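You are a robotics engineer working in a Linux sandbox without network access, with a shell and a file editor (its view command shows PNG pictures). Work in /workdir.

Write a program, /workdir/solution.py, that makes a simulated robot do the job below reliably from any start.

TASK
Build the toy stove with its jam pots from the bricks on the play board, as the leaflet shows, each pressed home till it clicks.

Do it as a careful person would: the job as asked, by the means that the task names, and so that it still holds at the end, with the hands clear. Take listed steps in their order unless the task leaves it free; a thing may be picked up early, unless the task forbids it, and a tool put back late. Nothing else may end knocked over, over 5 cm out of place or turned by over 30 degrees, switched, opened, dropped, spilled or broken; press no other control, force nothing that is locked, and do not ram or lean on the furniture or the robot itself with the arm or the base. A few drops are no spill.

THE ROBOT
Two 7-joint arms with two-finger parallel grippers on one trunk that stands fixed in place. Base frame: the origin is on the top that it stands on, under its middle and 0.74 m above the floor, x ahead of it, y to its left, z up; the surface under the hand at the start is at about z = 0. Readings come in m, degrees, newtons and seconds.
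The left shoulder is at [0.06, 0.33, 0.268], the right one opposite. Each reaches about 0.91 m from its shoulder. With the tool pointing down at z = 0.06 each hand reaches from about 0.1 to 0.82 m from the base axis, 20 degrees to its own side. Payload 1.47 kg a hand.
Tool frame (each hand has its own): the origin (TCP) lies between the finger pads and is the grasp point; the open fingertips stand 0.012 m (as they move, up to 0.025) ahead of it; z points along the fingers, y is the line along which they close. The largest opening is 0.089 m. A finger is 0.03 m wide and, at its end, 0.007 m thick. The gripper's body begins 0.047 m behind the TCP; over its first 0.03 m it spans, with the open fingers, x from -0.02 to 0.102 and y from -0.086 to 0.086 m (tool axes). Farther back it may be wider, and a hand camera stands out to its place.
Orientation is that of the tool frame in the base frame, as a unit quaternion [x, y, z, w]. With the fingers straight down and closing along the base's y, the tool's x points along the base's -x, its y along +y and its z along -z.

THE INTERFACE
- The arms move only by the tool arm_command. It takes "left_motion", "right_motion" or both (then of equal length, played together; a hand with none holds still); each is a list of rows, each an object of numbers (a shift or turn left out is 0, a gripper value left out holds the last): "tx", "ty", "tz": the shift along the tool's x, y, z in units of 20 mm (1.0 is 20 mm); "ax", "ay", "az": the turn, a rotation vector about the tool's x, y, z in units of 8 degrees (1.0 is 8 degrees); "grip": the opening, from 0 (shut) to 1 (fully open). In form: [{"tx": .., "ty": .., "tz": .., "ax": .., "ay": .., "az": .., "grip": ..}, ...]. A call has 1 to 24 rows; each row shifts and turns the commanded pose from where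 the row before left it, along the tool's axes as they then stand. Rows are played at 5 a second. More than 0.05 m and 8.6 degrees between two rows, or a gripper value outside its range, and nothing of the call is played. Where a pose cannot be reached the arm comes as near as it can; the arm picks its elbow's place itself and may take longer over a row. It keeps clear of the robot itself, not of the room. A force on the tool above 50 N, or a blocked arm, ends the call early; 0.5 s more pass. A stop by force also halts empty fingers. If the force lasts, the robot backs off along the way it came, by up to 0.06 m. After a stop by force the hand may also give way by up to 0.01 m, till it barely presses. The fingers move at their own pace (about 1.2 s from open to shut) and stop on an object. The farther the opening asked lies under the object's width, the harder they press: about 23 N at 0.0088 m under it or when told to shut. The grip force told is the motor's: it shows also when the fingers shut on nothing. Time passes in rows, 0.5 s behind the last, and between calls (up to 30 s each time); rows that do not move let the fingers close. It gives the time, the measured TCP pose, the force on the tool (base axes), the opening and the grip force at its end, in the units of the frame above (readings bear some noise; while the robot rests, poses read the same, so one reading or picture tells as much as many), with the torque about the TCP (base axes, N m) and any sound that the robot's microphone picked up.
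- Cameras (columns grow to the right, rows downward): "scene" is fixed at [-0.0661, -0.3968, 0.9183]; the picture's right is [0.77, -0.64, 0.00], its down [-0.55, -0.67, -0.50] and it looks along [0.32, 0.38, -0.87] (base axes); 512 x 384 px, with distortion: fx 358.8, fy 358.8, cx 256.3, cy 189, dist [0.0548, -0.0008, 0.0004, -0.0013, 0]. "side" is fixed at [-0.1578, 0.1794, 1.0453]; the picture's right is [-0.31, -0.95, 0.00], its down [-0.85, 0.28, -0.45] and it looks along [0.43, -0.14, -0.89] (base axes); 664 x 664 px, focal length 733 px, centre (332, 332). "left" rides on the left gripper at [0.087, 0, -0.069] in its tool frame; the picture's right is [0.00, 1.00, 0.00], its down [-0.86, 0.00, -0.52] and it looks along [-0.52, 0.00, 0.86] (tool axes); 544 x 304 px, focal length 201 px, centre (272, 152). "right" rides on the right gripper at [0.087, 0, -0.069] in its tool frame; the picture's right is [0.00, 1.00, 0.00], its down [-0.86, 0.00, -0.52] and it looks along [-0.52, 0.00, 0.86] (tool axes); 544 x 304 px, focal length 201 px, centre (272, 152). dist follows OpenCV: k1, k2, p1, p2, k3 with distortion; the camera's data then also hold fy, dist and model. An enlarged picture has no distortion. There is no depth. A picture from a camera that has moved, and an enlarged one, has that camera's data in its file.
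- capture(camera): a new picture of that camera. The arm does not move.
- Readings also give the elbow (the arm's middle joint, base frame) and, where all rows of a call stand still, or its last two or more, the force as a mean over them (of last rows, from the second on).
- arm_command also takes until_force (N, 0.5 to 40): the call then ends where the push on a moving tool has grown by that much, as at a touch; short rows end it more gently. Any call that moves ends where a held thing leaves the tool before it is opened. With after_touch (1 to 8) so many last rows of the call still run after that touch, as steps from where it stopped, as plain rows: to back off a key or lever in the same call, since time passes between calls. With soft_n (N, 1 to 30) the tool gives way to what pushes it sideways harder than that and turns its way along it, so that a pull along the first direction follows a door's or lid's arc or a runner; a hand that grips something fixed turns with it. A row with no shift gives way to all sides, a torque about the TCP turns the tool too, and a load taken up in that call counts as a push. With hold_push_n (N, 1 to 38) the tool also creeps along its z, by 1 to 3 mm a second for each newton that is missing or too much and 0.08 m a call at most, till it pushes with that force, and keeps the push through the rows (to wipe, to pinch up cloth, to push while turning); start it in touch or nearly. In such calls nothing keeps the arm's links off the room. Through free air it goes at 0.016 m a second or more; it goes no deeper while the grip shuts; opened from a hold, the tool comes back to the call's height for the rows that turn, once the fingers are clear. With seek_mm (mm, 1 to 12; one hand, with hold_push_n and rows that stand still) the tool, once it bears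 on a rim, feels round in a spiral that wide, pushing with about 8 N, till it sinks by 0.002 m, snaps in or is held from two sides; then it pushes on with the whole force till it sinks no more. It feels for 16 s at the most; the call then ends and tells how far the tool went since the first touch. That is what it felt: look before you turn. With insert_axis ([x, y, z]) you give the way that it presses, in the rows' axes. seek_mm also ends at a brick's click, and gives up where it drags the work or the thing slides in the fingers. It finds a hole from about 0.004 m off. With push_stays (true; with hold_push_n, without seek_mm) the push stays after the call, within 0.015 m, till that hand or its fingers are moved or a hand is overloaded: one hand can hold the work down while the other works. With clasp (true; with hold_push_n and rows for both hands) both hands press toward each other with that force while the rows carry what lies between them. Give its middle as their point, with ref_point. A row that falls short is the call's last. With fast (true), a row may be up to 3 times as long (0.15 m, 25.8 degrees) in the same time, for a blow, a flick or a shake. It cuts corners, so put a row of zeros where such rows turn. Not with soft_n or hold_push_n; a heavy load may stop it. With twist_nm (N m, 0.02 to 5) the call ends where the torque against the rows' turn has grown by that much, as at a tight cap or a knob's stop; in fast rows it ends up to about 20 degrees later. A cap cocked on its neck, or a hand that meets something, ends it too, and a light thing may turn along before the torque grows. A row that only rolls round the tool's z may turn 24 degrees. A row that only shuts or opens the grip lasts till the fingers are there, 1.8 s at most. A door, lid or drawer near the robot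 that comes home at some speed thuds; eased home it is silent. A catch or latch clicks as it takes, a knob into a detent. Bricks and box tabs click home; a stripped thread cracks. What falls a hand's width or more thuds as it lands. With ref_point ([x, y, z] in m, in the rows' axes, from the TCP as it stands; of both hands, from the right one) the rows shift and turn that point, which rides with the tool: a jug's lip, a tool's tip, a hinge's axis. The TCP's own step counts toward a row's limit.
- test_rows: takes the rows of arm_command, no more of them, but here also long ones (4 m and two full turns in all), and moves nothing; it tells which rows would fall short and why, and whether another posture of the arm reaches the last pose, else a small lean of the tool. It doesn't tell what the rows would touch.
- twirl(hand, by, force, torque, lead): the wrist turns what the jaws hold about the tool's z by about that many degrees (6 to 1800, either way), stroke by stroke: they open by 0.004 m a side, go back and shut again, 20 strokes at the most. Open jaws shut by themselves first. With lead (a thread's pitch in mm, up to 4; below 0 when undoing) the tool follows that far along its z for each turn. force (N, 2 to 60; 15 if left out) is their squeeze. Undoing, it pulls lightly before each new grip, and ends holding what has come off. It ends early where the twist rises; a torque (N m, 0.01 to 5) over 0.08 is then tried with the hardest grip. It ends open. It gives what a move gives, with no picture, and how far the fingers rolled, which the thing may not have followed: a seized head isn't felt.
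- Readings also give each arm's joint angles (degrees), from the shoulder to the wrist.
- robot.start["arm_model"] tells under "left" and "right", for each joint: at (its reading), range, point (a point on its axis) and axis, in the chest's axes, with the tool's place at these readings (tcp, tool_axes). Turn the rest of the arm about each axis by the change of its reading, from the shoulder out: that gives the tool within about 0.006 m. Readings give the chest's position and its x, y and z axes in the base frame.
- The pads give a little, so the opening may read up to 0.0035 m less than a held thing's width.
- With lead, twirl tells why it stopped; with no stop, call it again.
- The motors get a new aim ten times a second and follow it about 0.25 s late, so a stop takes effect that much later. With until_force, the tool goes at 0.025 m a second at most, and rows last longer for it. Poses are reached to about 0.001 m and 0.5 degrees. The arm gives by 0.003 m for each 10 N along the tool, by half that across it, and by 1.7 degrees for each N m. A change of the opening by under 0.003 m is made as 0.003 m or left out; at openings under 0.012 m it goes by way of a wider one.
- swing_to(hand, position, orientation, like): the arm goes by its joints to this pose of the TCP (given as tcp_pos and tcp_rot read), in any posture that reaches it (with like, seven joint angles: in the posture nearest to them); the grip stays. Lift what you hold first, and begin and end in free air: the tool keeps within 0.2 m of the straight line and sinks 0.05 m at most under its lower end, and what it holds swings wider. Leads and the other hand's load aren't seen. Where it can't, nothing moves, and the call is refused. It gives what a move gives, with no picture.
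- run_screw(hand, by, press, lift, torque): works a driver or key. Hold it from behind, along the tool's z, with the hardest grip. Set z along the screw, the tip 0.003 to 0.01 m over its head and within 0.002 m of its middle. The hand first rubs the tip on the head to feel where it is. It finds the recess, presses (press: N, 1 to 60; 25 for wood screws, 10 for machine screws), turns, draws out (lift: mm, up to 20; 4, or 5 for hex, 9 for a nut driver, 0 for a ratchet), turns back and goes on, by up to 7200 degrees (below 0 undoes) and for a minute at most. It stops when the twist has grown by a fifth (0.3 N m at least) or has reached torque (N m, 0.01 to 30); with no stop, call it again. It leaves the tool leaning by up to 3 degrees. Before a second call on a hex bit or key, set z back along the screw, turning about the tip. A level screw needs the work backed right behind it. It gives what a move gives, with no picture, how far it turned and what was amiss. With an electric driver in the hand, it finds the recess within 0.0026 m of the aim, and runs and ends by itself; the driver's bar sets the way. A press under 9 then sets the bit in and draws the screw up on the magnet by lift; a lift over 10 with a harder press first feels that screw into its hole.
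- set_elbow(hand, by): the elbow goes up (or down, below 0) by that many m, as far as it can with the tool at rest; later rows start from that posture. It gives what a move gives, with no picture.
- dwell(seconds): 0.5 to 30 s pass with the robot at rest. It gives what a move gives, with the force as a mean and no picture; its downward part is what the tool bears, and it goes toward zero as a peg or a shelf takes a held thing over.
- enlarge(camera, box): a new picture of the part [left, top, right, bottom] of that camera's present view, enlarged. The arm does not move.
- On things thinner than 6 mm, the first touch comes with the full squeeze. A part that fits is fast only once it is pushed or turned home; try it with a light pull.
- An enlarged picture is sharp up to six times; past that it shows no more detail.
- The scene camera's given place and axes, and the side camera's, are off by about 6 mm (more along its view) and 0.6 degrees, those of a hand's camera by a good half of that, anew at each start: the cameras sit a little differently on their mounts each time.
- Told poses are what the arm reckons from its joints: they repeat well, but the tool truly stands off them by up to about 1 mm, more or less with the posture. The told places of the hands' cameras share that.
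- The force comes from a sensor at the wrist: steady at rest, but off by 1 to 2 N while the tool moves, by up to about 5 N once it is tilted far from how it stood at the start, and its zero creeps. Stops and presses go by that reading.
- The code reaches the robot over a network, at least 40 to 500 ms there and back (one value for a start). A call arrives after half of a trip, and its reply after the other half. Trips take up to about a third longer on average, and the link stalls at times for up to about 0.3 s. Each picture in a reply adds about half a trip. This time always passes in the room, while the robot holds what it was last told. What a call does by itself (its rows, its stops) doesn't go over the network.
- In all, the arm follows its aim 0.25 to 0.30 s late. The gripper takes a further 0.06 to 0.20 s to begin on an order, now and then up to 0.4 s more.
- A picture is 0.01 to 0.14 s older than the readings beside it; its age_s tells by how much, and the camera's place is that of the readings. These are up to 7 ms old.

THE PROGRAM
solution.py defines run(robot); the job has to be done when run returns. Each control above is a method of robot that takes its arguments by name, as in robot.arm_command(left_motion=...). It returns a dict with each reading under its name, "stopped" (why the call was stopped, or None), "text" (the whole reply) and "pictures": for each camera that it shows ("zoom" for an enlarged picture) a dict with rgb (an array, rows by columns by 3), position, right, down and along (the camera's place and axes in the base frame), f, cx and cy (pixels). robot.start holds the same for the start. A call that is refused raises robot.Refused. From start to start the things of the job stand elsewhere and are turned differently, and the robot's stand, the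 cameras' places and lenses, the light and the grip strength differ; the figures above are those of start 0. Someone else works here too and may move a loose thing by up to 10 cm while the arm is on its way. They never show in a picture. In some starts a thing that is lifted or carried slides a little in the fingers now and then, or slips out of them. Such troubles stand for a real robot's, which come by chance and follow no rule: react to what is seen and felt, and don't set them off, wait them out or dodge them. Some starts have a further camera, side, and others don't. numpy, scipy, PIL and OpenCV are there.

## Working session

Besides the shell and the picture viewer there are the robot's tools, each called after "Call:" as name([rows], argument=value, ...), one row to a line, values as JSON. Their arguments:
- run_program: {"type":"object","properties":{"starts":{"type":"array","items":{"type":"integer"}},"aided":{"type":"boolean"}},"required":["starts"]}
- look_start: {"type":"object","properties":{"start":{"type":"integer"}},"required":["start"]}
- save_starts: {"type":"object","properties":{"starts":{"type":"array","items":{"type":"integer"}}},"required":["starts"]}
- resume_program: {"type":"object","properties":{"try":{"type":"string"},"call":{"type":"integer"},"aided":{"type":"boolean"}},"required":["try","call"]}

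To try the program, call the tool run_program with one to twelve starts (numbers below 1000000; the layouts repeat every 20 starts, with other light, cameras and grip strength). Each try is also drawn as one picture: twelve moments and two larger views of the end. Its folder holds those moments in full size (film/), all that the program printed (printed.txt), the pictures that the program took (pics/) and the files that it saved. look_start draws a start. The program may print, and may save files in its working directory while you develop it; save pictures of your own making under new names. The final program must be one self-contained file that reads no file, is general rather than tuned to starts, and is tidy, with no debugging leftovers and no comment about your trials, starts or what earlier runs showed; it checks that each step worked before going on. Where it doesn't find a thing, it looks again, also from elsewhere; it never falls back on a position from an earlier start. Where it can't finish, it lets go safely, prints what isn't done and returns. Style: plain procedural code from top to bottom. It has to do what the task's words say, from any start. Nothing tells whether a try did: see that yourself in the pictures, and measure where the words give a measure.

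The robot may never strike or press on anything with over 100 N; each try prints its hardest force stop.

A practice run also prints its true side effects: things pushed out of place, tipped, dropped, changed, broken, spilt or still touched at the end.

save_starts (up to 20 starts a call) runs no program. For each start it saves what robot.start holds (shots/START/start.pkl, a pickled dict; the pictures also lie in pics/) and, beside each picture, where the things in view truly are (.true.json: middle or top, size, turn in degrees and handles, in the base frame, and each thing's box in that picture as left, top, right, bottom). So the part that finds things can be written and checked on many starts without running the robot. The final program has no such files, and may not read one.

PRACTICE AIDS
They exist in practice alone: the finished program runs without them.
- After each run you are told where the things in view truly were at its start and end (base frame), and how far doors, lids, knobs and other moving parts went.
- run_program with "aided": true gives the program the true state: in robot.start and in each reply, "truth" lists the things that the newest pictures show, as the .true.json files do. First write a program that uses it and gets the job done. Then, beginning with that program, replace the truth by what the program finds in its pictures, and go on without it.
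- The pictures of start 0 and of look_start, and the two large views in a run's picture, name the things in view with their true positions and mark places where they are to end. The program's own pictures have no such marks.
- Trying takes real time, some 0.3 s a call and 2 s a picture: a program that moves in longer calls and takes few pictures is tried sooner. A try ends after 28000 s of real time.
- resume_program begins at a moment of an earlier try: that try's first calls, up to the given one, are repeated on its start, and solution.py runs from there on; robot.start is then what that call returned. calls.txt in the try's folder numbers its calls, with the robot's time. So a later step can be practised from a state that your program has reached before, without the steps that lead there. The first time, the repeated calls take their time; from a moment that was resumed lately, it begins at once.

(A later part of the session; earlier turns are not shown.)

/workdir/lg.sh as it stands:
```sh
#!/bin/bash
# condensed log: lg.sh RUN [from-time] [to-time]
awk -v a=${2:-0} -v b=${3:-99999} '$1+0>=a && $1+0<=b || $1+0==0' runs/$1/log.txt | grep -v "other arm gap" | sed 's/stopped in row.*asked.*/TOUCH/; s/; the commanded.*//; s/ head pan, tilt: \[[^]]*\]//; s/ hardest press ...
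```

```bash
cd /workdir && cat src/c_room.py src/d_arm.py
```

```text
# ---------------------------------------------------------------- the gripper and the room round it

HANDS = {"left": 1, "right": -1}
OPENING = 0.0889
FINGER = ((0.0, 0.018, 0.007), (0.018, 0.039, 0.0115), (0.039, 0.053, 0.017), (0.053, 0.08, 0.041))
FINGER_HALF = 0.015
HOUSING = (((-0.021, 0, -0.08), (0.0315, 0.05, -0.045)), ((-0.045, 0, -0.295), (0.045, 0.045, -0.077)),
           ((-0.06, 0, -0.13), (-0.035, 0.025, -0.078)), ((0.04, 0, -0.13), (0.112, 0.02, -0.074)),
           ((0.072, 0, -0.08), (0.101, 0.02, -0.062)))
LEAFLET_LEAN = 0.3
CELL = 0.004
CORNER = np.array([-0.05, -0.9])
CELLS = CORNER + CELL * np.dstack(np.mgrid[:225, :470])


def tip_reach(width):
    """How far the fingertips stand ahead of the TCP at this opening."""
    return np.sqrt(0.055 ** 2 - (width / 2 - 0.009) ** 2) - 0.03


def gripper_boxes(closed, opened):
    """Low and high corners, in the tool's axes, of what the gripper's +y half sweeps between two openings."""
    tip = tip_reach(closed)
    fingers = [((-FINGER_HALF, closed / 2, tip - end), (FINGER_HALF, opened / 2 + thick, tip - begin))
               for begin, end, thick in FINGER]
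    return np.array(fingers + list(HOUSING))


def finger_solids(tool, width):
    boxes = gripper_boxes(width, width)[:len(FINGER)]
    return [(tool @ pose((low + high) / 2 * (1, side, 1)), (high - low) / 2 + 0.0006, False)
            for low, high in boxes for side in (1, -1)]


@lru_cache
def surface_points(shape):
    """Points all over a brick, 2 to 3 mm apart."""
    points = []
    for T, half, is_round in solids_of(shape, np.eye(4)):
        lattice = np.stack(np.meshgrid(*[np.linspace(-1, 1, int(2 * h / 0.0028) + 2) for h in half]), -1).reshape(-1, 3)
        lattice = lattice[np.abs(lattice).max(1) == 1]
        if is_round:
            lattice[:, :2] /= np.maximum(norm(lattice[:, :2]), 1)[:, None]
        points.append(apply(T, lattice * half))
    return np.vstack(points)


def built_parts(job):
    return [(shape, job["plate"] @ seat) for shape, seat in job["model"]]


def model_top(job):
    return max(T[2, 3] + SHAPES[shape][2] for shape, T in built_parts(job)) + STUD_H


def over_plate(job, places):
    return (np.abs((places - job["plate"][:2, 3]) @ job["plate"][:2, :2]) < half_size("base plate")[:2]).all(-1)


def model_solids(job):
    return [body_solid(shape, T) for shape, T in built_parts(job)]


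def share_hidden(job, shape, T, eye):
    """How much of a brick the model hides from eye."""
    return hidden(apply(T, visible_edges([(shape, np.eye(4))], T, eye, (), 0.003)[:, :3]), eye, model_solids(job)).mean()


def all_parts(job, skip=()):
    return built_parts(job) + [(brick["shape"], brick["T"]) for brick in job["loose"]
                               if not any(brick is other for other in skip)]


def obstacle_points(job, near, skip=()):
    """Points on the model and on the loose bricks near a place."""
    return np.vstack([np.zeros((0, 3))] + [apply(T, surface_points(shape)) for shape, T in all_parts(job, skip)
                                           if norm(T[:2, 3] - near[:2]) < 0.2])


def cell_value(grid, points):
    index = np.round((np.asarray(points)[..., :2] - CORNER) / CELL).astype(int)
    return grid[np.clip(index[..., 0], 0, grid.shape[0] - 1), np.clip(index[..., 1], 0, grid.shape[1] - 1)]


def gap_to_points(tool, boxes, points):
    x, y, z = tool[:3, :3].T @ (points - tool[:3, 3]).T
    y, gap = np.abs(y), 0.02
    for low, high in boxes:
        near = (z > low[2] - gap) & (z < high[2] + gap) & (y > low[1] - gap) & (y < high[1] + gap)
        local = np.column_stack([x[near], y[near], z[near]])
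        gap = norm(np.maximum(np.maximum(low - local, local - high), 0)).min(initial=gap)
    return gap


def points_on(tool, boxes, layers):
    shares = np.stack(np.meshgrid((0, 0.5, 1), (0, 0.5, 1), np.linspace(0, 1, layers)), -1).reshape(-1, 3)
    points = (boxes[:, None, 0] + shares * (boxes[:, None, 1] - boxes[:, None, 0])).reshape(-1, 3)
    return apply(tool, np.vstack([points, points * (1, -1, 1)]))


def lowest_of(tool, boxes):
    return points_on(tool, boxes, 2)[:, 2].min()


def gap_to_tall_things(job, tool, boxes):
    """What stands behind the board is the leaflet, which leans back."""
    points = points_on(tool, boxes, 5)
    points[:, 0] -= LEAFLET_LEAN * points[:, 2] * (points[:, 0] > job["centre"][0] + 0.15)
    return cell_value(job["room"], points).min()


def gap_to_floor(job, tool, boxes):
    points = points_on(tool, boxes[:1], 2)
    return (points[:, 2] - cell_value(job["floor"], points)).min()


def robot_solids(job, extra, height=0.29):
    """The arms' feet and the camera post."""
    discs = [(job["shoulder"][hand], 0.06) for hand in HANDS] + [((0, 0), 0.05), ((0.045, 0), 0.025)]
    return [(pose((*centre, height / 2 - 0.005)), np.array([radius + extra, radius + extra, height / 2 + 0.005]), True)
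            for centre, radius in discs]


def disc(radius):
    size = 2 * int(round(radius)) + 1
    return cv2.getStructuringElement(cv2.MORPH_ELLIPSE, (size, size))


def footprints(job):
    """The cells under the model and under the loose bricks."""
    mask = np.zeros(CELLS.shape[:2], np.uint8)
    for shape, T in all_parts(job):
        outline = np.int32(np.round((apply(T, surface_points(shape))[:, :2] - CORNER) / CELL))[:, ::-1]
        cv2.fillConvexPoly(mask, cv2.convexHull(np.ascontiguousarray(outline)), 1)
    return mask > 0


def update_room(job):
    """Work out the floor's height, the distance to the nearest tall thing and how far the table goes on beside each
    shoulder from all that was seen so far. Each cell is judged by the views that look down on it most steeply.
    Things at the sides may have a rim that overhangs."""
    labels, count = ndimage.label(cv2.morphologyEx(np.uint8(job["board"]), cv2.MORPH_OPEN, disc(2)))
    board = np.zeros(labels.shape, np.uint8)
    if count:
        largest = labels == 1 + np.bincount(labels.ravel())[1:].argmax()
        cv2.fillConvexPoly(board, cv2.convexHull(cv2.findNonZero(np.uint8(largest))), 1)
    job["floor"] = BOARD * cv2.dilate(board, disc(1))
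    covered = np.uint8((job["slant of bare"] > job["slant of seen"] + 0.25) & ~footprints(job) & (board == 0))
    core = cv2.morphologyEx(covered, cv2.MORPH_OPEN, disc(0.034 / CELL))
    tall = (cv2.dilate(core, disc(0.016 / CELL)) & cv2.morphologyEx(covered, cv2.MORPH_OPEN, disc(0.01 / CELL))) > 0
    tall = cv2.dilate(np.uint8(tall), np.ones((1, 9), np.uint8)) > 0
    tall |= (cv2.dilate(np.uint8(tall), np.ones((5, 1), np.uint8)) > 0) & (CELLS[..., 0] < job["centre"][0] + 0.15)
    for T, half, _ in robot_solids(job, 0):
        tall |= norm(CELLS - T[:2, 3]) < half[0]
    job["room"] = ndimage.distance_transform_edt(~tall) * CELL
    table = CELLS[0, (job["slant of bare"] < np.inf).sum(0) > 30, 1]
    job["side room"] = {hand: (side * (table - job["shoulder"][hand][1])).max(initial=0.2) for hand, side in HANDS.items()}


# ---------------------------------------------------------------- moving the arms

UPPER_ARM, FOREARM, WRIST_OFFSET, WRIST = 0.298, 0.351, 0.076, 0.247
LONGEST = UPPER_ARM + FOREARM - 0.01
ELBOW_BULK = 0.135
INNER = 0.245
SPARE = 0.015
LOOKOUT = 0.25
PARKED = 0.34
ROW_KEYS = ("tx", "ty", "tz", "ax", "ay", "az")


def tool_pose(job, hand):
    return pose(job["read"][hand + "_tcp_pos"], Rotation.from_quat(job["read"][hand + "_tcp_rot"]).as_rotvec())


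def width_of(job, hand):
    return job["read"][hand + "_gripper_width"]


def downward(position, yaw, lean=(0, 0, 0)):
    """The tool pointing down, its camera looking along the heading yaw, then leant by a rotation vector."""
    return pose(position, lean) @ spin("z", yaw) @ spin("y", 180)


def yaw_and_lean(tool):
    axis = np.cross((0, 0, -1), tool[:3, 2])
    lean = axis * np.arccos(np.clip(-tool[2, 2], -1, 1)) / (norm(axis) + 1e-12)
    return heading(-(pose(turn=-lean) @ tool)[:3, 0]), lean


def wrist_offset(job, hand, tool):
    return (tool[:3, 3] - WRIST * tool[:3, 2])[:2] - job["shoulder"][hand]


def wrist_roll(job, hand, tool):
    """About where the last joint stands for this pose: from 0 at one of its stops to 360 at the other."""
    return (yaw_and_lean(tool)[0] - heading(wrist_offset(job, hand, tool))) % 360


def wrist_and_elbow(job, hand, tool):
    """Where the wrist's middle and, at its highest, the elbow stand from the shoulder."""
    axis = tool[:3, 2]
    wrist = tool[:3, 3] - WRIST * axis - (*job["shoulder"][hand], job["shoulder height"])
    inward = (0, 0, UPPER_ARM) - wrist
    inward -= (inward @ axis) * axis
    wrist += WRIST_OFFSET * inward / (norm(inward) + 1e-9)
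    span = norm(wrist)
    bend = np.arccos(np.clip((UPPER_ARM ** 2 + span ** 2 - FOREARM ** 2) / (2 * UPPER_ARM * span), -1, 1))
    rise = np.arcsin(wrist[2] / span) + bend
    return wrist, UPPER_ARM * np.array([*(np.cos(rise) * wrist[:2] / norm(wrist[:2])), np.sin(rise)])


def elbow_room(job, hand, tool, lag=20):
    """How far the elbow stays from the table's end, where a wall may stand, if it lags by so many degrees."""
    elbow = wrist_and_elbow(job, hand, tool)[1]
    angle = max(abs(wrap(heading(elbow) - 90 * HANDS[hand])) - lag, 0)
    return job["side room"][hand] - ELBOW_BULK - norm(elbow[:2]) * np.cos(np.radians(angle))


def strain(job, hand, tool, spare=0):
    """How awkward a pose is for the arm; infinite where it is out of reach or something is in the arm's way."""
    shoulder, offset = job["shoulder"][hand], wrist_offset(job, hand, tool)
    radius, roll = norm(offset), abs(wrist_roll(job, hand, tool) - 180)
    from_post = norm(shoulder + offset * np.clip(-shoulder @ offset / (radius ** 2 + 1e-9), 0, 1))
    if radius < 0.195 + spare or roll > 158 or from_post < 0.105:
        return np.inf
    lifted = drawn_back(tool, 0.16)
    spans = [norm(wrist_and_elbow(job, hand, T)[0]) for T in (tool, lifted)]
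    if min(spans) < 0.14 + spare or max(spans) > LONGEST - spare or elbow_room(job, hand, lifted) < spare:
        return np.inf
    return 40 * max(0.25 - radius, 0) + 3 * max(radius - 0.42, 0) + max(roll - 115, 0) / 25 + 30 * max(0.16 - from_post, 0)


def row_between(a, b):
    step = inverse(a) @ b
    return dict(zip(ROW_KEYS, [*map(float, step[:3, 3] / 0.02), *map(float, np.degrees(turn_of(step)) / 8)]))


def subdivide(poses, step, degrees=8.3):
    """The same way in steps no longer than these."""
    out = [poses[0]]
    for a, b in zip(poses, poses[1:]):
        shift, turn = b[:3, 3] - a[:3, 3], turn_of(inverse(a) @ b)
        count = int(max(norm(shift) / step, np.degrees(norm(turn)) / degrees)) + 1
        out += [pose(shift * k / count) @ a @ pose(turn=turn * k / count) for k in range(1, count + 1)]
    return out


def listen(job, reply):
    """Keep count of the bricks that are home: each clicks as it goes home, and pops if it comes loose again."""
    for line in reply["text"].splitlines():
        if line.startswith("heard:"):
            job["clicks"] += line.count("click") - line.count("pop")
            if "left_tcp_pos" not in reply or "pictures" in reply and "zoom" in reply["pictures"]: log(job, "heard elsewhere", line)  #D
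    return reply


def command(job, hand, rows, **options):
    job["read"] = listen(job, job["robot"].arm_command(**{hand + "_motion": rows}, **options))
    trace(job, hand, len(rows), options)  #D
    return job["read"]["stopped"] is None


def move(job, hand, poses, step=0.048, width=None, **options):
    """Take the tool through these poses and let it settle; false if something stopped it."""
    poses = subdivide([tool_pose(job, hand)] + poses, step)
    rows = [row_between(a, b) for a, b in zip(poses, poses[1:])] + [{}]
    if width is not None:
        rows[0]["grip"] = min(width / OPENING, 1.0)
    return all(command(job, hand, rows[k:k + 24], **options) for k in range(0, len(rows), 24))


def set_width(job, hand, width):
    command(job, hand, [{"grip": min(width / OPENING, 1.0)}])


def arrived(job, hand, goal):
    off = inverse(goal) @ tool_pose(job, hand)
    return norm(off[:3, 3]) < 0.008 and norm(turn_of(off)) < np.radians(4)


def reachable(job, hand, poses):
    poses = [tool_pose(job, hand)] + poses
    rows = [row_between(a, b) for a, b in zip(poses, poses[1:])]
    try:
        text = listen(job, job["robot"].test_rows(**{hand + "_motion": rows}))["text"]
    except job["robot"].Refused:
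        return False
    if "fall short" in text: log(job, "  test_rows:", re.sub(r"(, \d+)+", "..", text)[:200])  #D
    return "fall short" not in text


def pushed_out(job, hand, position):
    """The position moved away from the shoulder till there is room for the hand and the elbow."""
    offset = position[:2] - job["shoulder"][hand]
    for radius in max(INNER, norm(offset)) + np.arange(20) * 0.01:
        position = np.array([*(job["shoulder"][hand] + offset * radius / norm(offset)), position[2]])
        if radius > 0.4 or elbow_room(job, hand, downward(position, 0)) > 0.025:
            return position


def crossing(job, hand, start, goal):
    """Poses from start to goal that keep off the shoulder and never roll the wrist past its stops."""
    joint = 180 + job["roll sense"][hand] * job["read"][hand + "_joint angles"][6]
    rolls = joint + wrap(wrist_roll(job, hand, start) - joint), wrist_roll(job, hand, goal)
    leans = yaw_and_lean(start)[1], yaw_and_lean(goal)[1]
    count = int(max(norm(goal[:3, 3] - start[:3, 3]) / 0.07, abs(rolls[1] - rolls[0]) / 32,
                    norm(leans[1] - leans[0]) / 0.3)) + 1
    poses = []
    for share in np.arange(1, count) / count:
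        position = pushed_out(job, hand, start[:3, 3] + share * (goal[:3, 3] - start[:3, 3]))
        lean = leans[0] + share * (leans[1] - leans[0])
        bearing = heading(wrist_offset(job, hand, downward(position, 0, lean)))
        poses.append(downward(position, bearing + rolls[0] + share * (rolls[1] - rolls[0]), lean))
    return poses + [goal]


def other_hand(hand):
    return "left" if hand == "right" else "right"


def gap_to_other_arm(job, hand, tool):
    other = other_hand(hand)
    wrist, palm = apply(tool_pose(job, other), [(0, 0, -WRIST), (0, 0, -0.07)])
    shoulder, elbow = np.array([*job["shoulder"][other], job["shoulder height"]]), np.array(job["read"][other + "_elbow"])
    points, gaps = points_on(tool, gripper_boxes(OPENING, OPENING), 5), []
    for a, b, radius in ((shoulder, elbow, 0.07), (elbow, wrist, 0.065), (wrist, palm, 0.1)):
        share = np.clip((points - a) @ (b - a) / norm(b - a) ** 2, 0, 1)
        gaps.append(norm(points - a - share[:, None] * (b - a)).min() - radius)
    return min(gaps)


def clear_of_other_arm(job, hand, poses):
    gaps = [gap_to_other_arm(job, hand, tool) for tool in subdivide(poses, 0.03, 20)]
    if min(gaps) < 0.04: log(job, "  other arm gap %.0f" % (1000 * min(gaps)))  #D
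    return min(gaps) > min(0.015, gaps[0] - 0.005)


def lift_elbow(job, hand):
    """Left to itself, the elbow swings out and down as the arm moves about."""
    highest = wrist_and_elbow(job, hand, tool_pose(job, hand))[1] + (*job["shoulder"][hand], job["shoulder height"])
    log(job, "    elbow", np.round(job["read"][hand + "_elbow"], 3), "off %.3f" % norm(highest - job["read"][hand + "_elbow"]), "room %.3f" % (job["side room"][hand] + 0.33 - 0.115 - HANDS[hand] * job["read"][hand + "_elbow"][1]))  #D
    if norm(highest - job["read"][hand + "_elbow"]) > 0.04:
        job["read"] = listen(job, job["robot"].set_elbow(hand=hand, by=0.2))
        log(job, "    lifted", np.round(job["read"][hand + "_elbow"], 3), "off %.3f" % norm(highest - job["read"][hand + "_elbow"]), np.round(job["read"][hand + "_joint angles"]))  #D


def follow(job, hand, way, width):
    """Go along a way through the open air: pose by pose where the elbow could swing into something."""
    begin = 0
    for end in range(1, len(way) + 1):
        if end == len(way) or elbow_room(job, hand, way[end], 90) < 0.05:
            if not move(job, hand, way[begin:end], width=width):
                return False
            lift_elbow(job, hand)
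            begin = end
    return arrived(job, hand, way[-1])


def sweep(job, hand, goal, width=None):
    """Go to a pose in the open air above the board."""
    start = tool_pose(job, hand)
    poses = crossing(job, hand, start, goal)
    return clear_of_other_arm(job, hand, [start] + poses) and reachable(job, hand, poses) and follow(job, hand, poses, width)


def drawn_back(tool, height):
    """The pose drawn back along the tool, or more steeply if it leans far, till it is that high."""
    way = -tool[:3, 2] if tool[2, 2] < -0.9 else np.array([0, 0, 1]) - 0.5 * tool[:3, 2]
    return pose(way / way[2] * max(height - tool[2, 3], 0)) @ tool


def raised(job, tool, height):
    """The pose drawn back till it is that high, or lifted straight up where a tall thing stands behind it."""
    options, boxes = (drawn_back(tool, height), above(tool, max(height - tool[2, 3], 0))), gripper_boxes(0, 0.04)
    return max(options, key=lambda option: min(gap_to_tall_things(job, option, boxes), 0.025))


def in_the_open(job, hand, tool):
    """The nearest pose at which the hand can turn freely."""
    radius = norm(CELLS - job["shoulder"][hand])
    cells = CELLS[(job["room"] > 0.125) & (radius > INNER) & (radius < 0.66) & (job["slant of seen"] < 1.3)]
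    shift = cells[norm(cells - tool[:2, 3]).argmin()] - tool[:2, 3] if len(cells) else np.zeros(2)
    return pose((*shift, 0)) @ tool if norm(shift) > CELL else tool


def way_is_clear(job, hand, poses, boxes, load):
    """Whether the arm, the gripper and its load (a hold, or None) touch nothing on this way."""
    if min(elbow_room(job, hand, tool) for tool in poses) < min(elbow_room(job, hand, poses[0]), 0) - 0.015:
        return False
    if not clear_of_other_arm(job, hand, poses):
        return False
    poses = subdivide(poses, 0.015, 10)
    allowed = min(0.012, *(gap_to_tall_things(job, poses[k], boxes) - CELL for k in (0, -1)))
    if any(gap_to_tall_things(job, tool, boxes) < allowed for tool in poses):
        return False
    bricks = np.vstack([apply(T, surface_points(shape)) for shape, T in all_parts(job)])[::5]
    if load:
        points = apply(load["H"], surface_points(load["shape"]))
        reach = np.abs(points[:, 1]).max()
        boxes = np.vstack([boxes, [[(points[:, 0].min(), 0, points[:, 2].min()),
                                    (points[:, 0].max(), reach, points[:, 2].max())]]])
    allowed = min(0.012, *(gap_to_points(poses[k], boxes, bricks) - 0.001 for k in (0, -1)))
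    return all(gap_to_points(tool, boxes, bricks) >= allowed for tool in poses)


def plan_way(job, hand, goal, width, load=None, beyond=()):
    """A clear way that the arm can go: up, out into the open, across, in and down. None if there is none.
    The poses beyond the goal must be within reach, too."""
    start, boxes = tool_pose(job, hand), gripper_boxes(min(width, width_of(job, hand)), max(width, width_of(job, hand)))
    tests = 0
    for height in np.linspace(max(0.09, model_top(job) + 0.045), 0.22, 4):
        up, over = raised(job, start, height), raised(job, goal, height)
        out, back = in_the_open(job, hand, up), in_the_open(job, hand, over)
        choices = [[up] + crossing(job, hand, up, over), [up, out] + crossing(job, hand, out, back) + [over]]
        for way in choices:
            way = way + [goal]
            way = [b for a, b in zip([start] + way, way) if not np.allclose(a, b, atol=1e-5)] or [goal]
            if tests < 3 and way_is_clear(job, hand, [start] + way, boxes, load):
                tests += 1
                if reachable(job, hand, way + list(beyond)):
                    return way
    return None


def travel(job, hand, goal, width=None, load=None, beyond=()):
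    way = plan_way(job, hand, goal, width or width_of(job, hand), load, beyond)
    if way is None: log(job, "  no way to", fmt(goal))  #D
    return way is not None and follow(job, hand, way, width)


def parking_pose(job, hand, y):
    position = pushed_out(job, hand, np.array([0.3, y, LOOKOUT]))
    return downward(position, heading(position[:2] - job["shoulder"][hand]) + 180)


def park(job, hand):
    goal = job["parking"].get(hand)
    if goal is not None and norm(goal[:3, 3] - tool_pose(job, hand)[:3, 3]) > 0.04:
        travel(job, hand, goal)


def take_turn(job, hand):
    """Get the other hand out of this one's way."""
    park(job, other_hand(hand))
    job["busy"] = hand
```

```bash
cd /workdir && W=200 ./lg.sh 035_start48 895 1010 | cut -c1-200 | head -90; W=200 ./lg.sh 035_start52 160 260 | cut -c1-200 | head -70
```

```text
 895.6 > l 5 {'hold_push_n': 9} [260. -25.2 111. ] yaw 31.7 lean 0.5 F [1.4, -0.9, 9.8] w 31.7 23
 896.8 > l 2 [260. -25.1 111. ] yaw 31.7 lean 0.3 F [0.1, -0.1, 6.1] w 31.7 23
 896.8 after True [-0.2 0.5 -0.5] [-0.1 0.1 -0.2]
 898.4 > l 1 [259.9 -24.9 110.9] yaw 31.7 lean 0.3 F [0.7, -0.2, 0.5] w 39.6 0
 899.8 > l 3 [259.5 -24.5 157.9] yaw 31.7 lean 0.9 F [0.4, 0.0, 0.3] w 39.6 0
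 899.8 picture 121 left zoom 2.1
 899.8 plate [274.8 7.8 6.3] [ -0.2 -0. -88.4] q 0.77 outline 0.000
 899.8 proud [-0. 0. -0.4] [-0. 0.6 0.1] q 0.72
 899.8 STEP 14 ('yellow', '1x2 brick', 3, 3, 0.064, 0)
 899.8 plan right RELAY yellow cost 35.42 tool [503. 120.5 32.9] [179.6 0.2 153.7] H [-4.3 -0. 25. ] [-90. 0. 90.]
 905.7 > l 14 [288.6 224.6 218.3] yaw 125.9 lean 0.0 F [0.2, -0.1, 0.3] w 39.6 0
 905.7 elbow [-0.112 0.365 0.509] off 0.041 room 0.212
 906.8 lifted [-0.112 0.365 0.509] off 0.041 [ 14. -46. 9. 156. 7. 70. -36.]
 908.6 > l 5 [300.9 287. 235.1] yaw 155.0 lean 0.2 F [0.1, -0.3, 0.3] w 39.6 0
 908.6 elbow [-0.124 0.33 0.502] off 0.033 room 0.247
 910.4 > l 5 [304.6 349. 250.1] yaw -175.2 lean 0.2 F [0.2, -0.1, 0.6] w 39.6 0
 910.4 elbow [-0.119 0.293 0.503] off 0.023 room 0.284
 916.6 > r 24 [502.2 120.2 117.4] yaw -26.2 lean 0.5 F [-0.1, 0.3, 0.3] w 39.6 0
 917.9 > r 2 [502. 120. 92.] yaw -26.3 lean 0.5 F [0.3, 0.9, 0.0] w 39.6 0
 917.9 elbow [ 0.215 -0.167 0.463] off 0.004 room 0.502
 917.9 picture 122 right zoom 3.7
 917.9 found yellow 1x2 brick [507.9 117.9 7.8] [89.3 -0.2 63.6] raw z 7.4 m 0.76 [ 1.68 1.79 0.44 -1.38]
 917.9 again [-0.3 -0.1 1.2] [-0.5 -0.2 -0.2]
 919.6 > r 2 [503.3 120.3 72.6] yaw -26.3 lean 0.9 F [0.3, 0.7, 0.0] w 39.6 0
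 922.5 > r 10 {'until_force': 6} [503.9 120. 33.1] yaw -26.2 lean 1.0 F [0.6, 0.6, 0.6] w 39.6 0
 923.9 > r 1 [503.9 119.9 33.2] yaw -26.2 lean 1.0 F [0.7, 0.5, 0.9] w 31.7 23
 925.1 > r 2 [503.1 119.9 63. ] yaw -26.2 lean 1.0 F [0.6, 0.5, 0.1] w 31.7 23
 926.5 > r 3 [502.3 119.9 130.3] yaw -26.2 lean 1.0 F [0.3, 0.6, -0.2] w 31.7 23
 926.5 picture 123 right zoom 3.3
 926.5 hold [ 0.6 -0.5 1. ] [ 0.4 0. -0.3] q 0.80 H [-5.1 0.2 25.8] [-89.5 -0.6 90.2]
 931.2 > r 13 [365.1 10.6 64.7] yaw -90.2 lean 1.0 F [0.1, 0.5, 0.0] w 31.7 23
 931.2 elbow [ 0.129 -0.234 0.541] off 0.012 room 0.435
 931.2 picture 124 right zoom 3.4
 931.2 hold [ 0.4 -0.6 -0.8] [ 0.4 0. -0. ] q 0.82 H [-4.3 0.6 26.4] [-89.1 -0.6 90.2]
 933.9 > r 7 {'until_force': 6} [365.6 11.4 40.5] yaw -90.1 lean 0.7 F [0.2, 0.9, -0.1] w 31.7 23
 935.1 > r 1 [365.7 11.3 40.5] yaw -90.1 lean 0.7 F [0.3, 0.7, -0.2] w 39.2 0
 936.5 > r 3 [364.8 11.1 100.4] yaw -90.2 lean 0.7 F [0.1, 0.6, -0.2] w 39.2 0
 936.5 picture 125 right zoom 3.7
 936.5 found yellow 1x2 brick [366. 7.1 13.8] [90. 0. -0.] raw z 13.3 m 0.81 [ 1.11 1.19 0.21 -1.79]
 936.5 plan right RELAY yellow cost 6.73 tool [366. -18.8 36.2] [179.9 35. -90. ] H [-8.4 -0. 33.2] [-125. 0. -90.]
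 943.6 > r 24 [366.1 -58.7 144.8] yaw 105.0 lean 31.9 F [0.4, 0.1, -0.2] w 39.2 0
 945.5 > r 5 [366.5 -52.3 85.5] yaw 90.4 lean 34.8 F [0.3, 0.6, 0.0] w 39.2 0
 945.5 elbow [ 0.101 -0.303 0.562] off 0.002 room 0.366
 945.5 picture 126 right zoom 3.6
 945.5 found yellow 1x2 brick [365.9 7.5 13.9] [90.4 -0. -0.2] raw z 14.3 m 0.91 [ 1.61 1.94 0.43 -1.37]
 945.5 again [-0.1 0.1 -0.3] [ 0.5 -0.2 0.1]
 947.3 > r 2 [365.9 -42.2 68.6] yaw 89.9 lean 35.3 F [0.0, 0.5, 0.1] w 39.2 0
 950.1 > r 10 {'until_force': 6} [365.5 -18.9 35.9] yaw 89.7 lean 35.4 F [0.1, 0.5, 0.4] w 39.2 0
 951.5 > r 1 [365.5 -19. 36. ] yaw 89.7 lean 35.5 F [0.3, 0.3, 0.4] w 31.7 23
 952.8 > r 2 [365.8 -25.3 66. ] yaw 89.7 lean 35.5 F [0.0, 0.6, -0.1] w 31.7 23
 954.2 > r 3 [365.4 -38.7 130. ] yaw 89.7 lean 35.5 F [0.0, 0.5, -0.2] w 31.7 23
 954.2 picture 127 right zoom 3.2
 954.2 hold [-0.3 0.3 -0. ] [ 0.4 0.4 -0.4] q 0.92 H [-8.9 -0.1 33. ] [-124.6 -0.3 -90.3]
 961.0 > r 24 [366.3 -50.7 145.2] yaw -122.7 lean 51.9 F [0.2, 0.8, 0.1] w 31.7 23
 963.4 > r 8 [366.8 -25.1 58.7] yaw -90.0 lean 55.4 F [-0.3, 0.7, 0.0] w 31.7 23
 963.4 elbow [ 0.14 -0.245 0.542] off 0.039 room 0.424
 963.4 picture 128 right zoom 3.2
 963.4 hold [-0.1 -0.2 0. ] [-0.5 -0.5 0.1] q 0.87 H [-8.8 0. 33.1] [-125.1 0. -90. ]
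 966.0 > r 7 {'until_force': 6} [366.2 -26.3 34. ] yaw -89.8 lean 54.7 F [0.2, 0.9, -0.5] w 31.7 23
 967.3 > r 1 [366.1 -26.3 34. ] yaw -89.8 lean 54.7 F [0.1, 0.8, -0.1] w 39.6 0
 968.7 > r 3 [366. -74.9 68.5] yaw -89.9 lean 54.8 F [-0.1, 0.6, -0.2] w 39.6 0
 968.7 picture 129 right zoom 3.6
 968.7 found yellow 1x2 brick [366.2 -3.8 6. ] [ 0. 0. -180.] raw z 6.3 m 0.89 [ 1.64 1.97 0.45 -0.75]
 968.7 plan right direct yellow cost 3.96 tool [366.9 -3.8 43.7] [180. -10. 0.] H [-7.2 0. 37. ] [-180. 10. -180.]
 974.4 > r 19 [356.2 -4.7 103.1] yaw 179.8 lean 10.2 F [0.1, 0.8, -0.7] w 23.8 0
 974.4 elbow [ 0.104 -0.284 0.559] off 0.005 room 0.385
 974.4 picture 130 right zoom 3.7
 974.4 found yellow 1x2 brick [366.2 -3.4 6. ] [ 0. 0. -179.9] raw z 6.4 m 0.86 [ 1.68 2. 0.44 -1.08]
 974.4 again [ 0. -0.4 0. ] [0. 0. 0.]
 976.3 > r 2 [360.2 -3.3 82.7] yaw -179.7 lean 9.6 F [0.0, 0.3, 0.1] w 23.8 0
 979.1 > r 10 {'until_force': 6} [367.3 -3.1 43.9] yaw 179.9 lean 10.1 F [0.2, 0.3, 0.0] w 23.8 0
 980.5 > r 1 [367.3 -3.2 43.9] yaw 179.9 lean 10.1 F [0.1, 0.0, 0.0] w 15.5 23
 981.7 > r 2 [361.9 -2.6 73.7] yaw 179.9 lean 10.1 F [0.2, 0.5, -0.1] w 15.5 24
 985.8 > r 15 [282.3 8.8 157.8] yaw -88.5 lean 10.1 F [0.4, 0.8, -0.2] w 15.5 23
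 985.8 elbow [ 0.045 -0.329 0.565] off 0.012 room 0.340
 985.8 picture 131 right zoom 3.3
 985.8 hold [-0.8 -0.9 0.5] [-3.5 -0.2 -0.3] q 0.82 H [-6.8 -0.5 36.7] [ 176.8 10.3 -179.9]
 985.8 picture 132 right zoom 2.2
 985.8 plate [275.6 8.6 6.2] [ -0.1 0. -88.9] q 0.73 outline 0.019
 988.4 > r 2 [281.6 8.6 153.5] yaw -88.7 lean 10.9 F [0.1, 0.9, -0.2] w 15.5 23
 991.1 > r 9 {'until_force': 6} [282.1 8.8 122. ] yaw -88.2 lean 10.4 F [0.0, 1.0, 0.0] w 15.5 23
 991.1 picture 133 right zoom 2.1
 991.1 hold [-0.1 -0.3 -0.1] [-0.6 0.3 -0.4] q 0.77 H [-6.8 -0.8 36.9] [ 176.3 10. -179.4]
 991.1 plate [275.7 8.5 6.2] [ -0.1 -0. -88.9] q 0.72 outline 0.000
 991.1 hover [ 0.1 -0.6 7.9] [-0.8 0. -0.2]
 993.0 > r 2 [281.6 9.1 119.4] yaw -88.2 lean 10.7 F [0.0, 0.9, -0.2] w 15.5 23
 993.0 before [-0.4 -0.3 5.4] [ 0.2 0. -0.3]
 994.5 > r 8 {'until_force': 4} [281.7 9. 117.7] yaw -88.2 lean 10.7 F [0.0, 1.2, 0.0] w 15.5 23 TOUCH
 996.3 > r 5 {'hold_push_n': 13} [282.1 9. 114.1] yaw -88.2 lean 10.9 F [0.5, 1.2, 9.5] w 15.5 23 heard: click
 998.1 > r 5 {'hold_push_n': 18} [282.5 9. 113.8] yaw -88.3 lean 11.2 F [-2.3, -1.3, 18.8] w 15.8 23
 161.1 lifted [-0.095 -0.307 0.521] off 0.042 [ -12. -42. -10. 148. -7. 73. -107.]
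 161.1 picture 34 right zoom 1.0
 163.8 > r 5 [ 235.7 -435.7 249.7] yaw -60.2 lean 0.3 F [0.6, 0.3, 0.1] w 88.8 0
 163.8 elbow [-0.173 -0.316 0.453] off 0.111 room 0.469
 165.0 lifted [-0.163 -0.285 0.46 ] off 0.078 [ -14. -60. -12. 156. -10. 83. -139.]
 165.0 picture 35 right zoom 1.0
 165.0 MISSING [] 16
 165.0 STEP 1 ('black', '2x3 brick', 3, 1, 0, 90)
 165.0 plan right RELAY black cost 5.44 tool [505.1 182.8 38.8] [179.8 3.8 179.1] H [ 4.3 0. 33.1] [-156. 0. 90.]
 171.9 > r 21 [500.2 182.6 96.1] yaw -0.6 lean 3.7 F [-0.1, 0.3, 0.1] w 56.0 0
 171.9 elbow [ 0.245 -0.157 0.424] off 0.032 room 0.628
 171.9 picture 36 right zoom 2.8
 171.9 found black 2x3 brick [500.5 179.1 5.7] [20.7 0.3 88.9] raw z 5.1 m 0.82 [-0.14 0.03 -0.02 -2.41]
 171.9 again [-3.9 2.3 -0.7] [ 0.5 0.4 -0.4]
 171.9 plan right RELAY black cost 5.42 tool [502.8 179.3 39. ] [-179.7 3.3 178.9] H [ 4.3 0. 33.1] [-156. 0. 90.]
 175.4 > r 2 [499.3 179.8 99.6] yaw -1.1 lean 3.4 F [0.5, 0.0, 0.1] w 56.0 0
 175.4 elbow [ 0.244 -0.16 0.429] off 0.032 room 0.625
 175.4 picture 37 right zoom 2.8
 175.4 found black 2x3 brick [500.6 179.2 5.7] [20.6 0.3 88.9] raw z 5.1 m 0.82 [-0.14 0.03 -0.02 -2.42]
 175.4 again [ 0.1 -0.2 0. ] [-0.1 -0.1 -0. ]
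 177.4 > r 2 [500.3 179.1 78.3] yaw -1.1 lean 3.2 F [0.1, 0.1, 0.1] w 56.0 0
 180.2 > r 10 {'until_force': 6} [503.6 179. 39.2] yaw -1.1 lean 3.6 F [0.2, 0.1, -0.1] w 56.0 0
 182.2 > r 1 [503.6 179. 39.4] yaw -1.1 lean 3.6 F [0.1, 0.0, 0.2] w 47.6 22
 183.6 > r 2 [501.6 179.6 69.4] yaw -1.1 lean 3.6 F [0.0, 0.3, 0.2] w 41.2 1
 184.3 > r 3 [501.4 179.1 70.5] yaw -1.1 lean 3.6 F [0.5, 0.3, 0.0] w 0.0 8 stopped in row 1 (right hand): the held thing left the tool
 184.3 LOST
 185.8 > r 3 [496.6 180.2 150.3] yaw -1.1 lean 3.6 F [0.1, 0.2, -0.2] w 0.0 16
 189.4 > r 9 [299.5 58.6 250. ] yaw -45.0 lean 0.3 F [0.1, 0.0, 0.0] w 88.8 0
 189.4 elbow [ 0.074 -0.296 0.563] off 0.006 room 0.489
 189.4 picture 38 right zoom 1.0
 189.4 picture 39 right zoom 4.0
 189.4 identify [520. 164. 14.] | 2x3 brick m0.54 q0.85 h0.00 o0.08 t89 | 3x3 plate m0.12 q0.50 h0.00 o0.17 t93 | 2x3 brick m0.03 q0.51 h0.21 o0.16 t177
 189.4 found black 2x3 brick [524.1 177.8 15.8] [89.2 -0.1 89.5] raw z 14.3 m 0.54 [-0.06 0.05 -0.03 -3.38]
 189.4 plan right RELAY black cost 34.79 tool [524.7 177.7 36.5] [179.9 12.8 179.5] H [ 5.2 -0. 20.1] [-78. 0. 90.]
 223.9 > r 11 [511.2 178. 95.7] yaw -0.5 lean 12.6 F [0.3, 0.0, 0.1] w 56.0 0
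 223.9 elbow [ 0.235 -0.164 0.442] off 0.033 room 0.621
 223.9 picture 40 right zoom 2.8
 223.9 found black 2x3 brick [525.1 176.5 15.8] [89.8 -0.1 89.6] raw z 14.6 m 0.54 [ 0.04 0.09 -0.02 -2.75]
 223.9 again [-1.2 -0. 1.1] [0.6 0. 0. ]
 226.4 > r 2 [517.7 177.2 75. ] yaw -0.5 lean 12.5 F [0.1, 0.1, 0.1] w 56.0 0
 229.2 > r 10 {'until_force': 6} [526.5 176.2 36.4] yaw -0.5 lean 12.6 F [0.0, -0.1, 0.2] w 56.0 0
 231.1 > r 1 [526.5 176. 37.1] yaw -0.3 lean 12.1 F [0.1, 0.1, 0.1] w 47.6 21
 232.5 > r 2 [519.8 175.9 66.3] yaw -0.3 lean 12.1 F [0.1, 0.1, -0.2] w 47.6 22
 233.9 > r 3 [506.1 175.8 129.7] yaw -0.3 lean 12.1 F [0.1, 0.2, -0.3] w 47.6 22
 233.9 picture 41 right zoom 2.4
 233.9 hold [-0.9 -1.9 1.7] [-1.1 0. -0.3] q 0.87 H [ 4.5 -0.6 22. ] [-78.7 -0.3 89.9]
 241.0 > r 24 [430.4 56.1 99.3] yaw -179.4 lean 7.2 F [0.4, -0.4, -0.2] w 47.6 22
 243.8 > r 10 [402.2 19.2 69.1] yaw 120.1 lean 11.0 F [0.3, -0.1, 0.2] w 47.6 21
 243.8 elbow [ 0.148 -0.228 0.533] off 0.019 room 0.557
 243.8 picture 42 right zoom 2.4
 243.8 hold [ 0.3 0.4 -0.9] [0. 0.4 0.3] q 0.88 H [ 5.3 -0.3 21.5] [-78.7 0.1 89.6]
 246.6 > r 7 {'until_force': 6} [401.9 20.7 44. ] yaw 119.7 lean 11.6 F [0.2, 0.0, 0.0] w 47.6 22
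 247.8 > r 1 [402.8 21.5 43.8] yaw 119.7 lean 11.6 F [0.2, 0.0, 0.2] w 54.9 0
 249.2 > r 3 [408.4 11.2 102.8] yaw 119.7 lean 11.6 F [0.0, -0.2, 0.1] w 54.9 0
 249.2 picture 43 right zoom 2.8
 249.2 found black 2x3 brick [403.7 19.9 21.8] [ 89.3 -0.1 -150.3] raw z 21.2 m 0.82 [-0.13 -0.07 -0.05 -3.56]
 249.2 plan left RELAY black cost 6.65 tool [388.5 46.5 42.6] [179.9 -54.3 -60.2] H [ 1. -0. 37.] [-145. 0. 90.]
 254.1 > r 11 [ 301.3 -264.1 250. ] yaw -168.6 lean 0.0 F [0.2, -0.1, 0.0] w 54.9 0
 254.1 elbow [-0.066 -0.482 0.491] off 0.116 room 0.303
 255.5 lifted [-0.098 -0.414 0.506] off 0.039 [ 26. -47. -8. 151. -6. 76. 10.]
 259.9 > l 16 [365. 88.4 77.5] yaw 119.8 lean 54.5 F [-0.3, 1.6, -0.7] w 56.0 0
 259.9 elbow [0.087 0.317 0.564] off 0.005 room 0.312
 259.9 picture 44 left zoom 2.9
 259.9 found black 2x3 brick [401.9 22.5 21.8] [ 90. -0.1 -150.3] raw z 20.9 m 0.48 [-0.09 -0.07 -0.04 -2.06]
 259.9 again [ 0.3 -0. 3.1] [ 0.7 -0.1 0. ]
```

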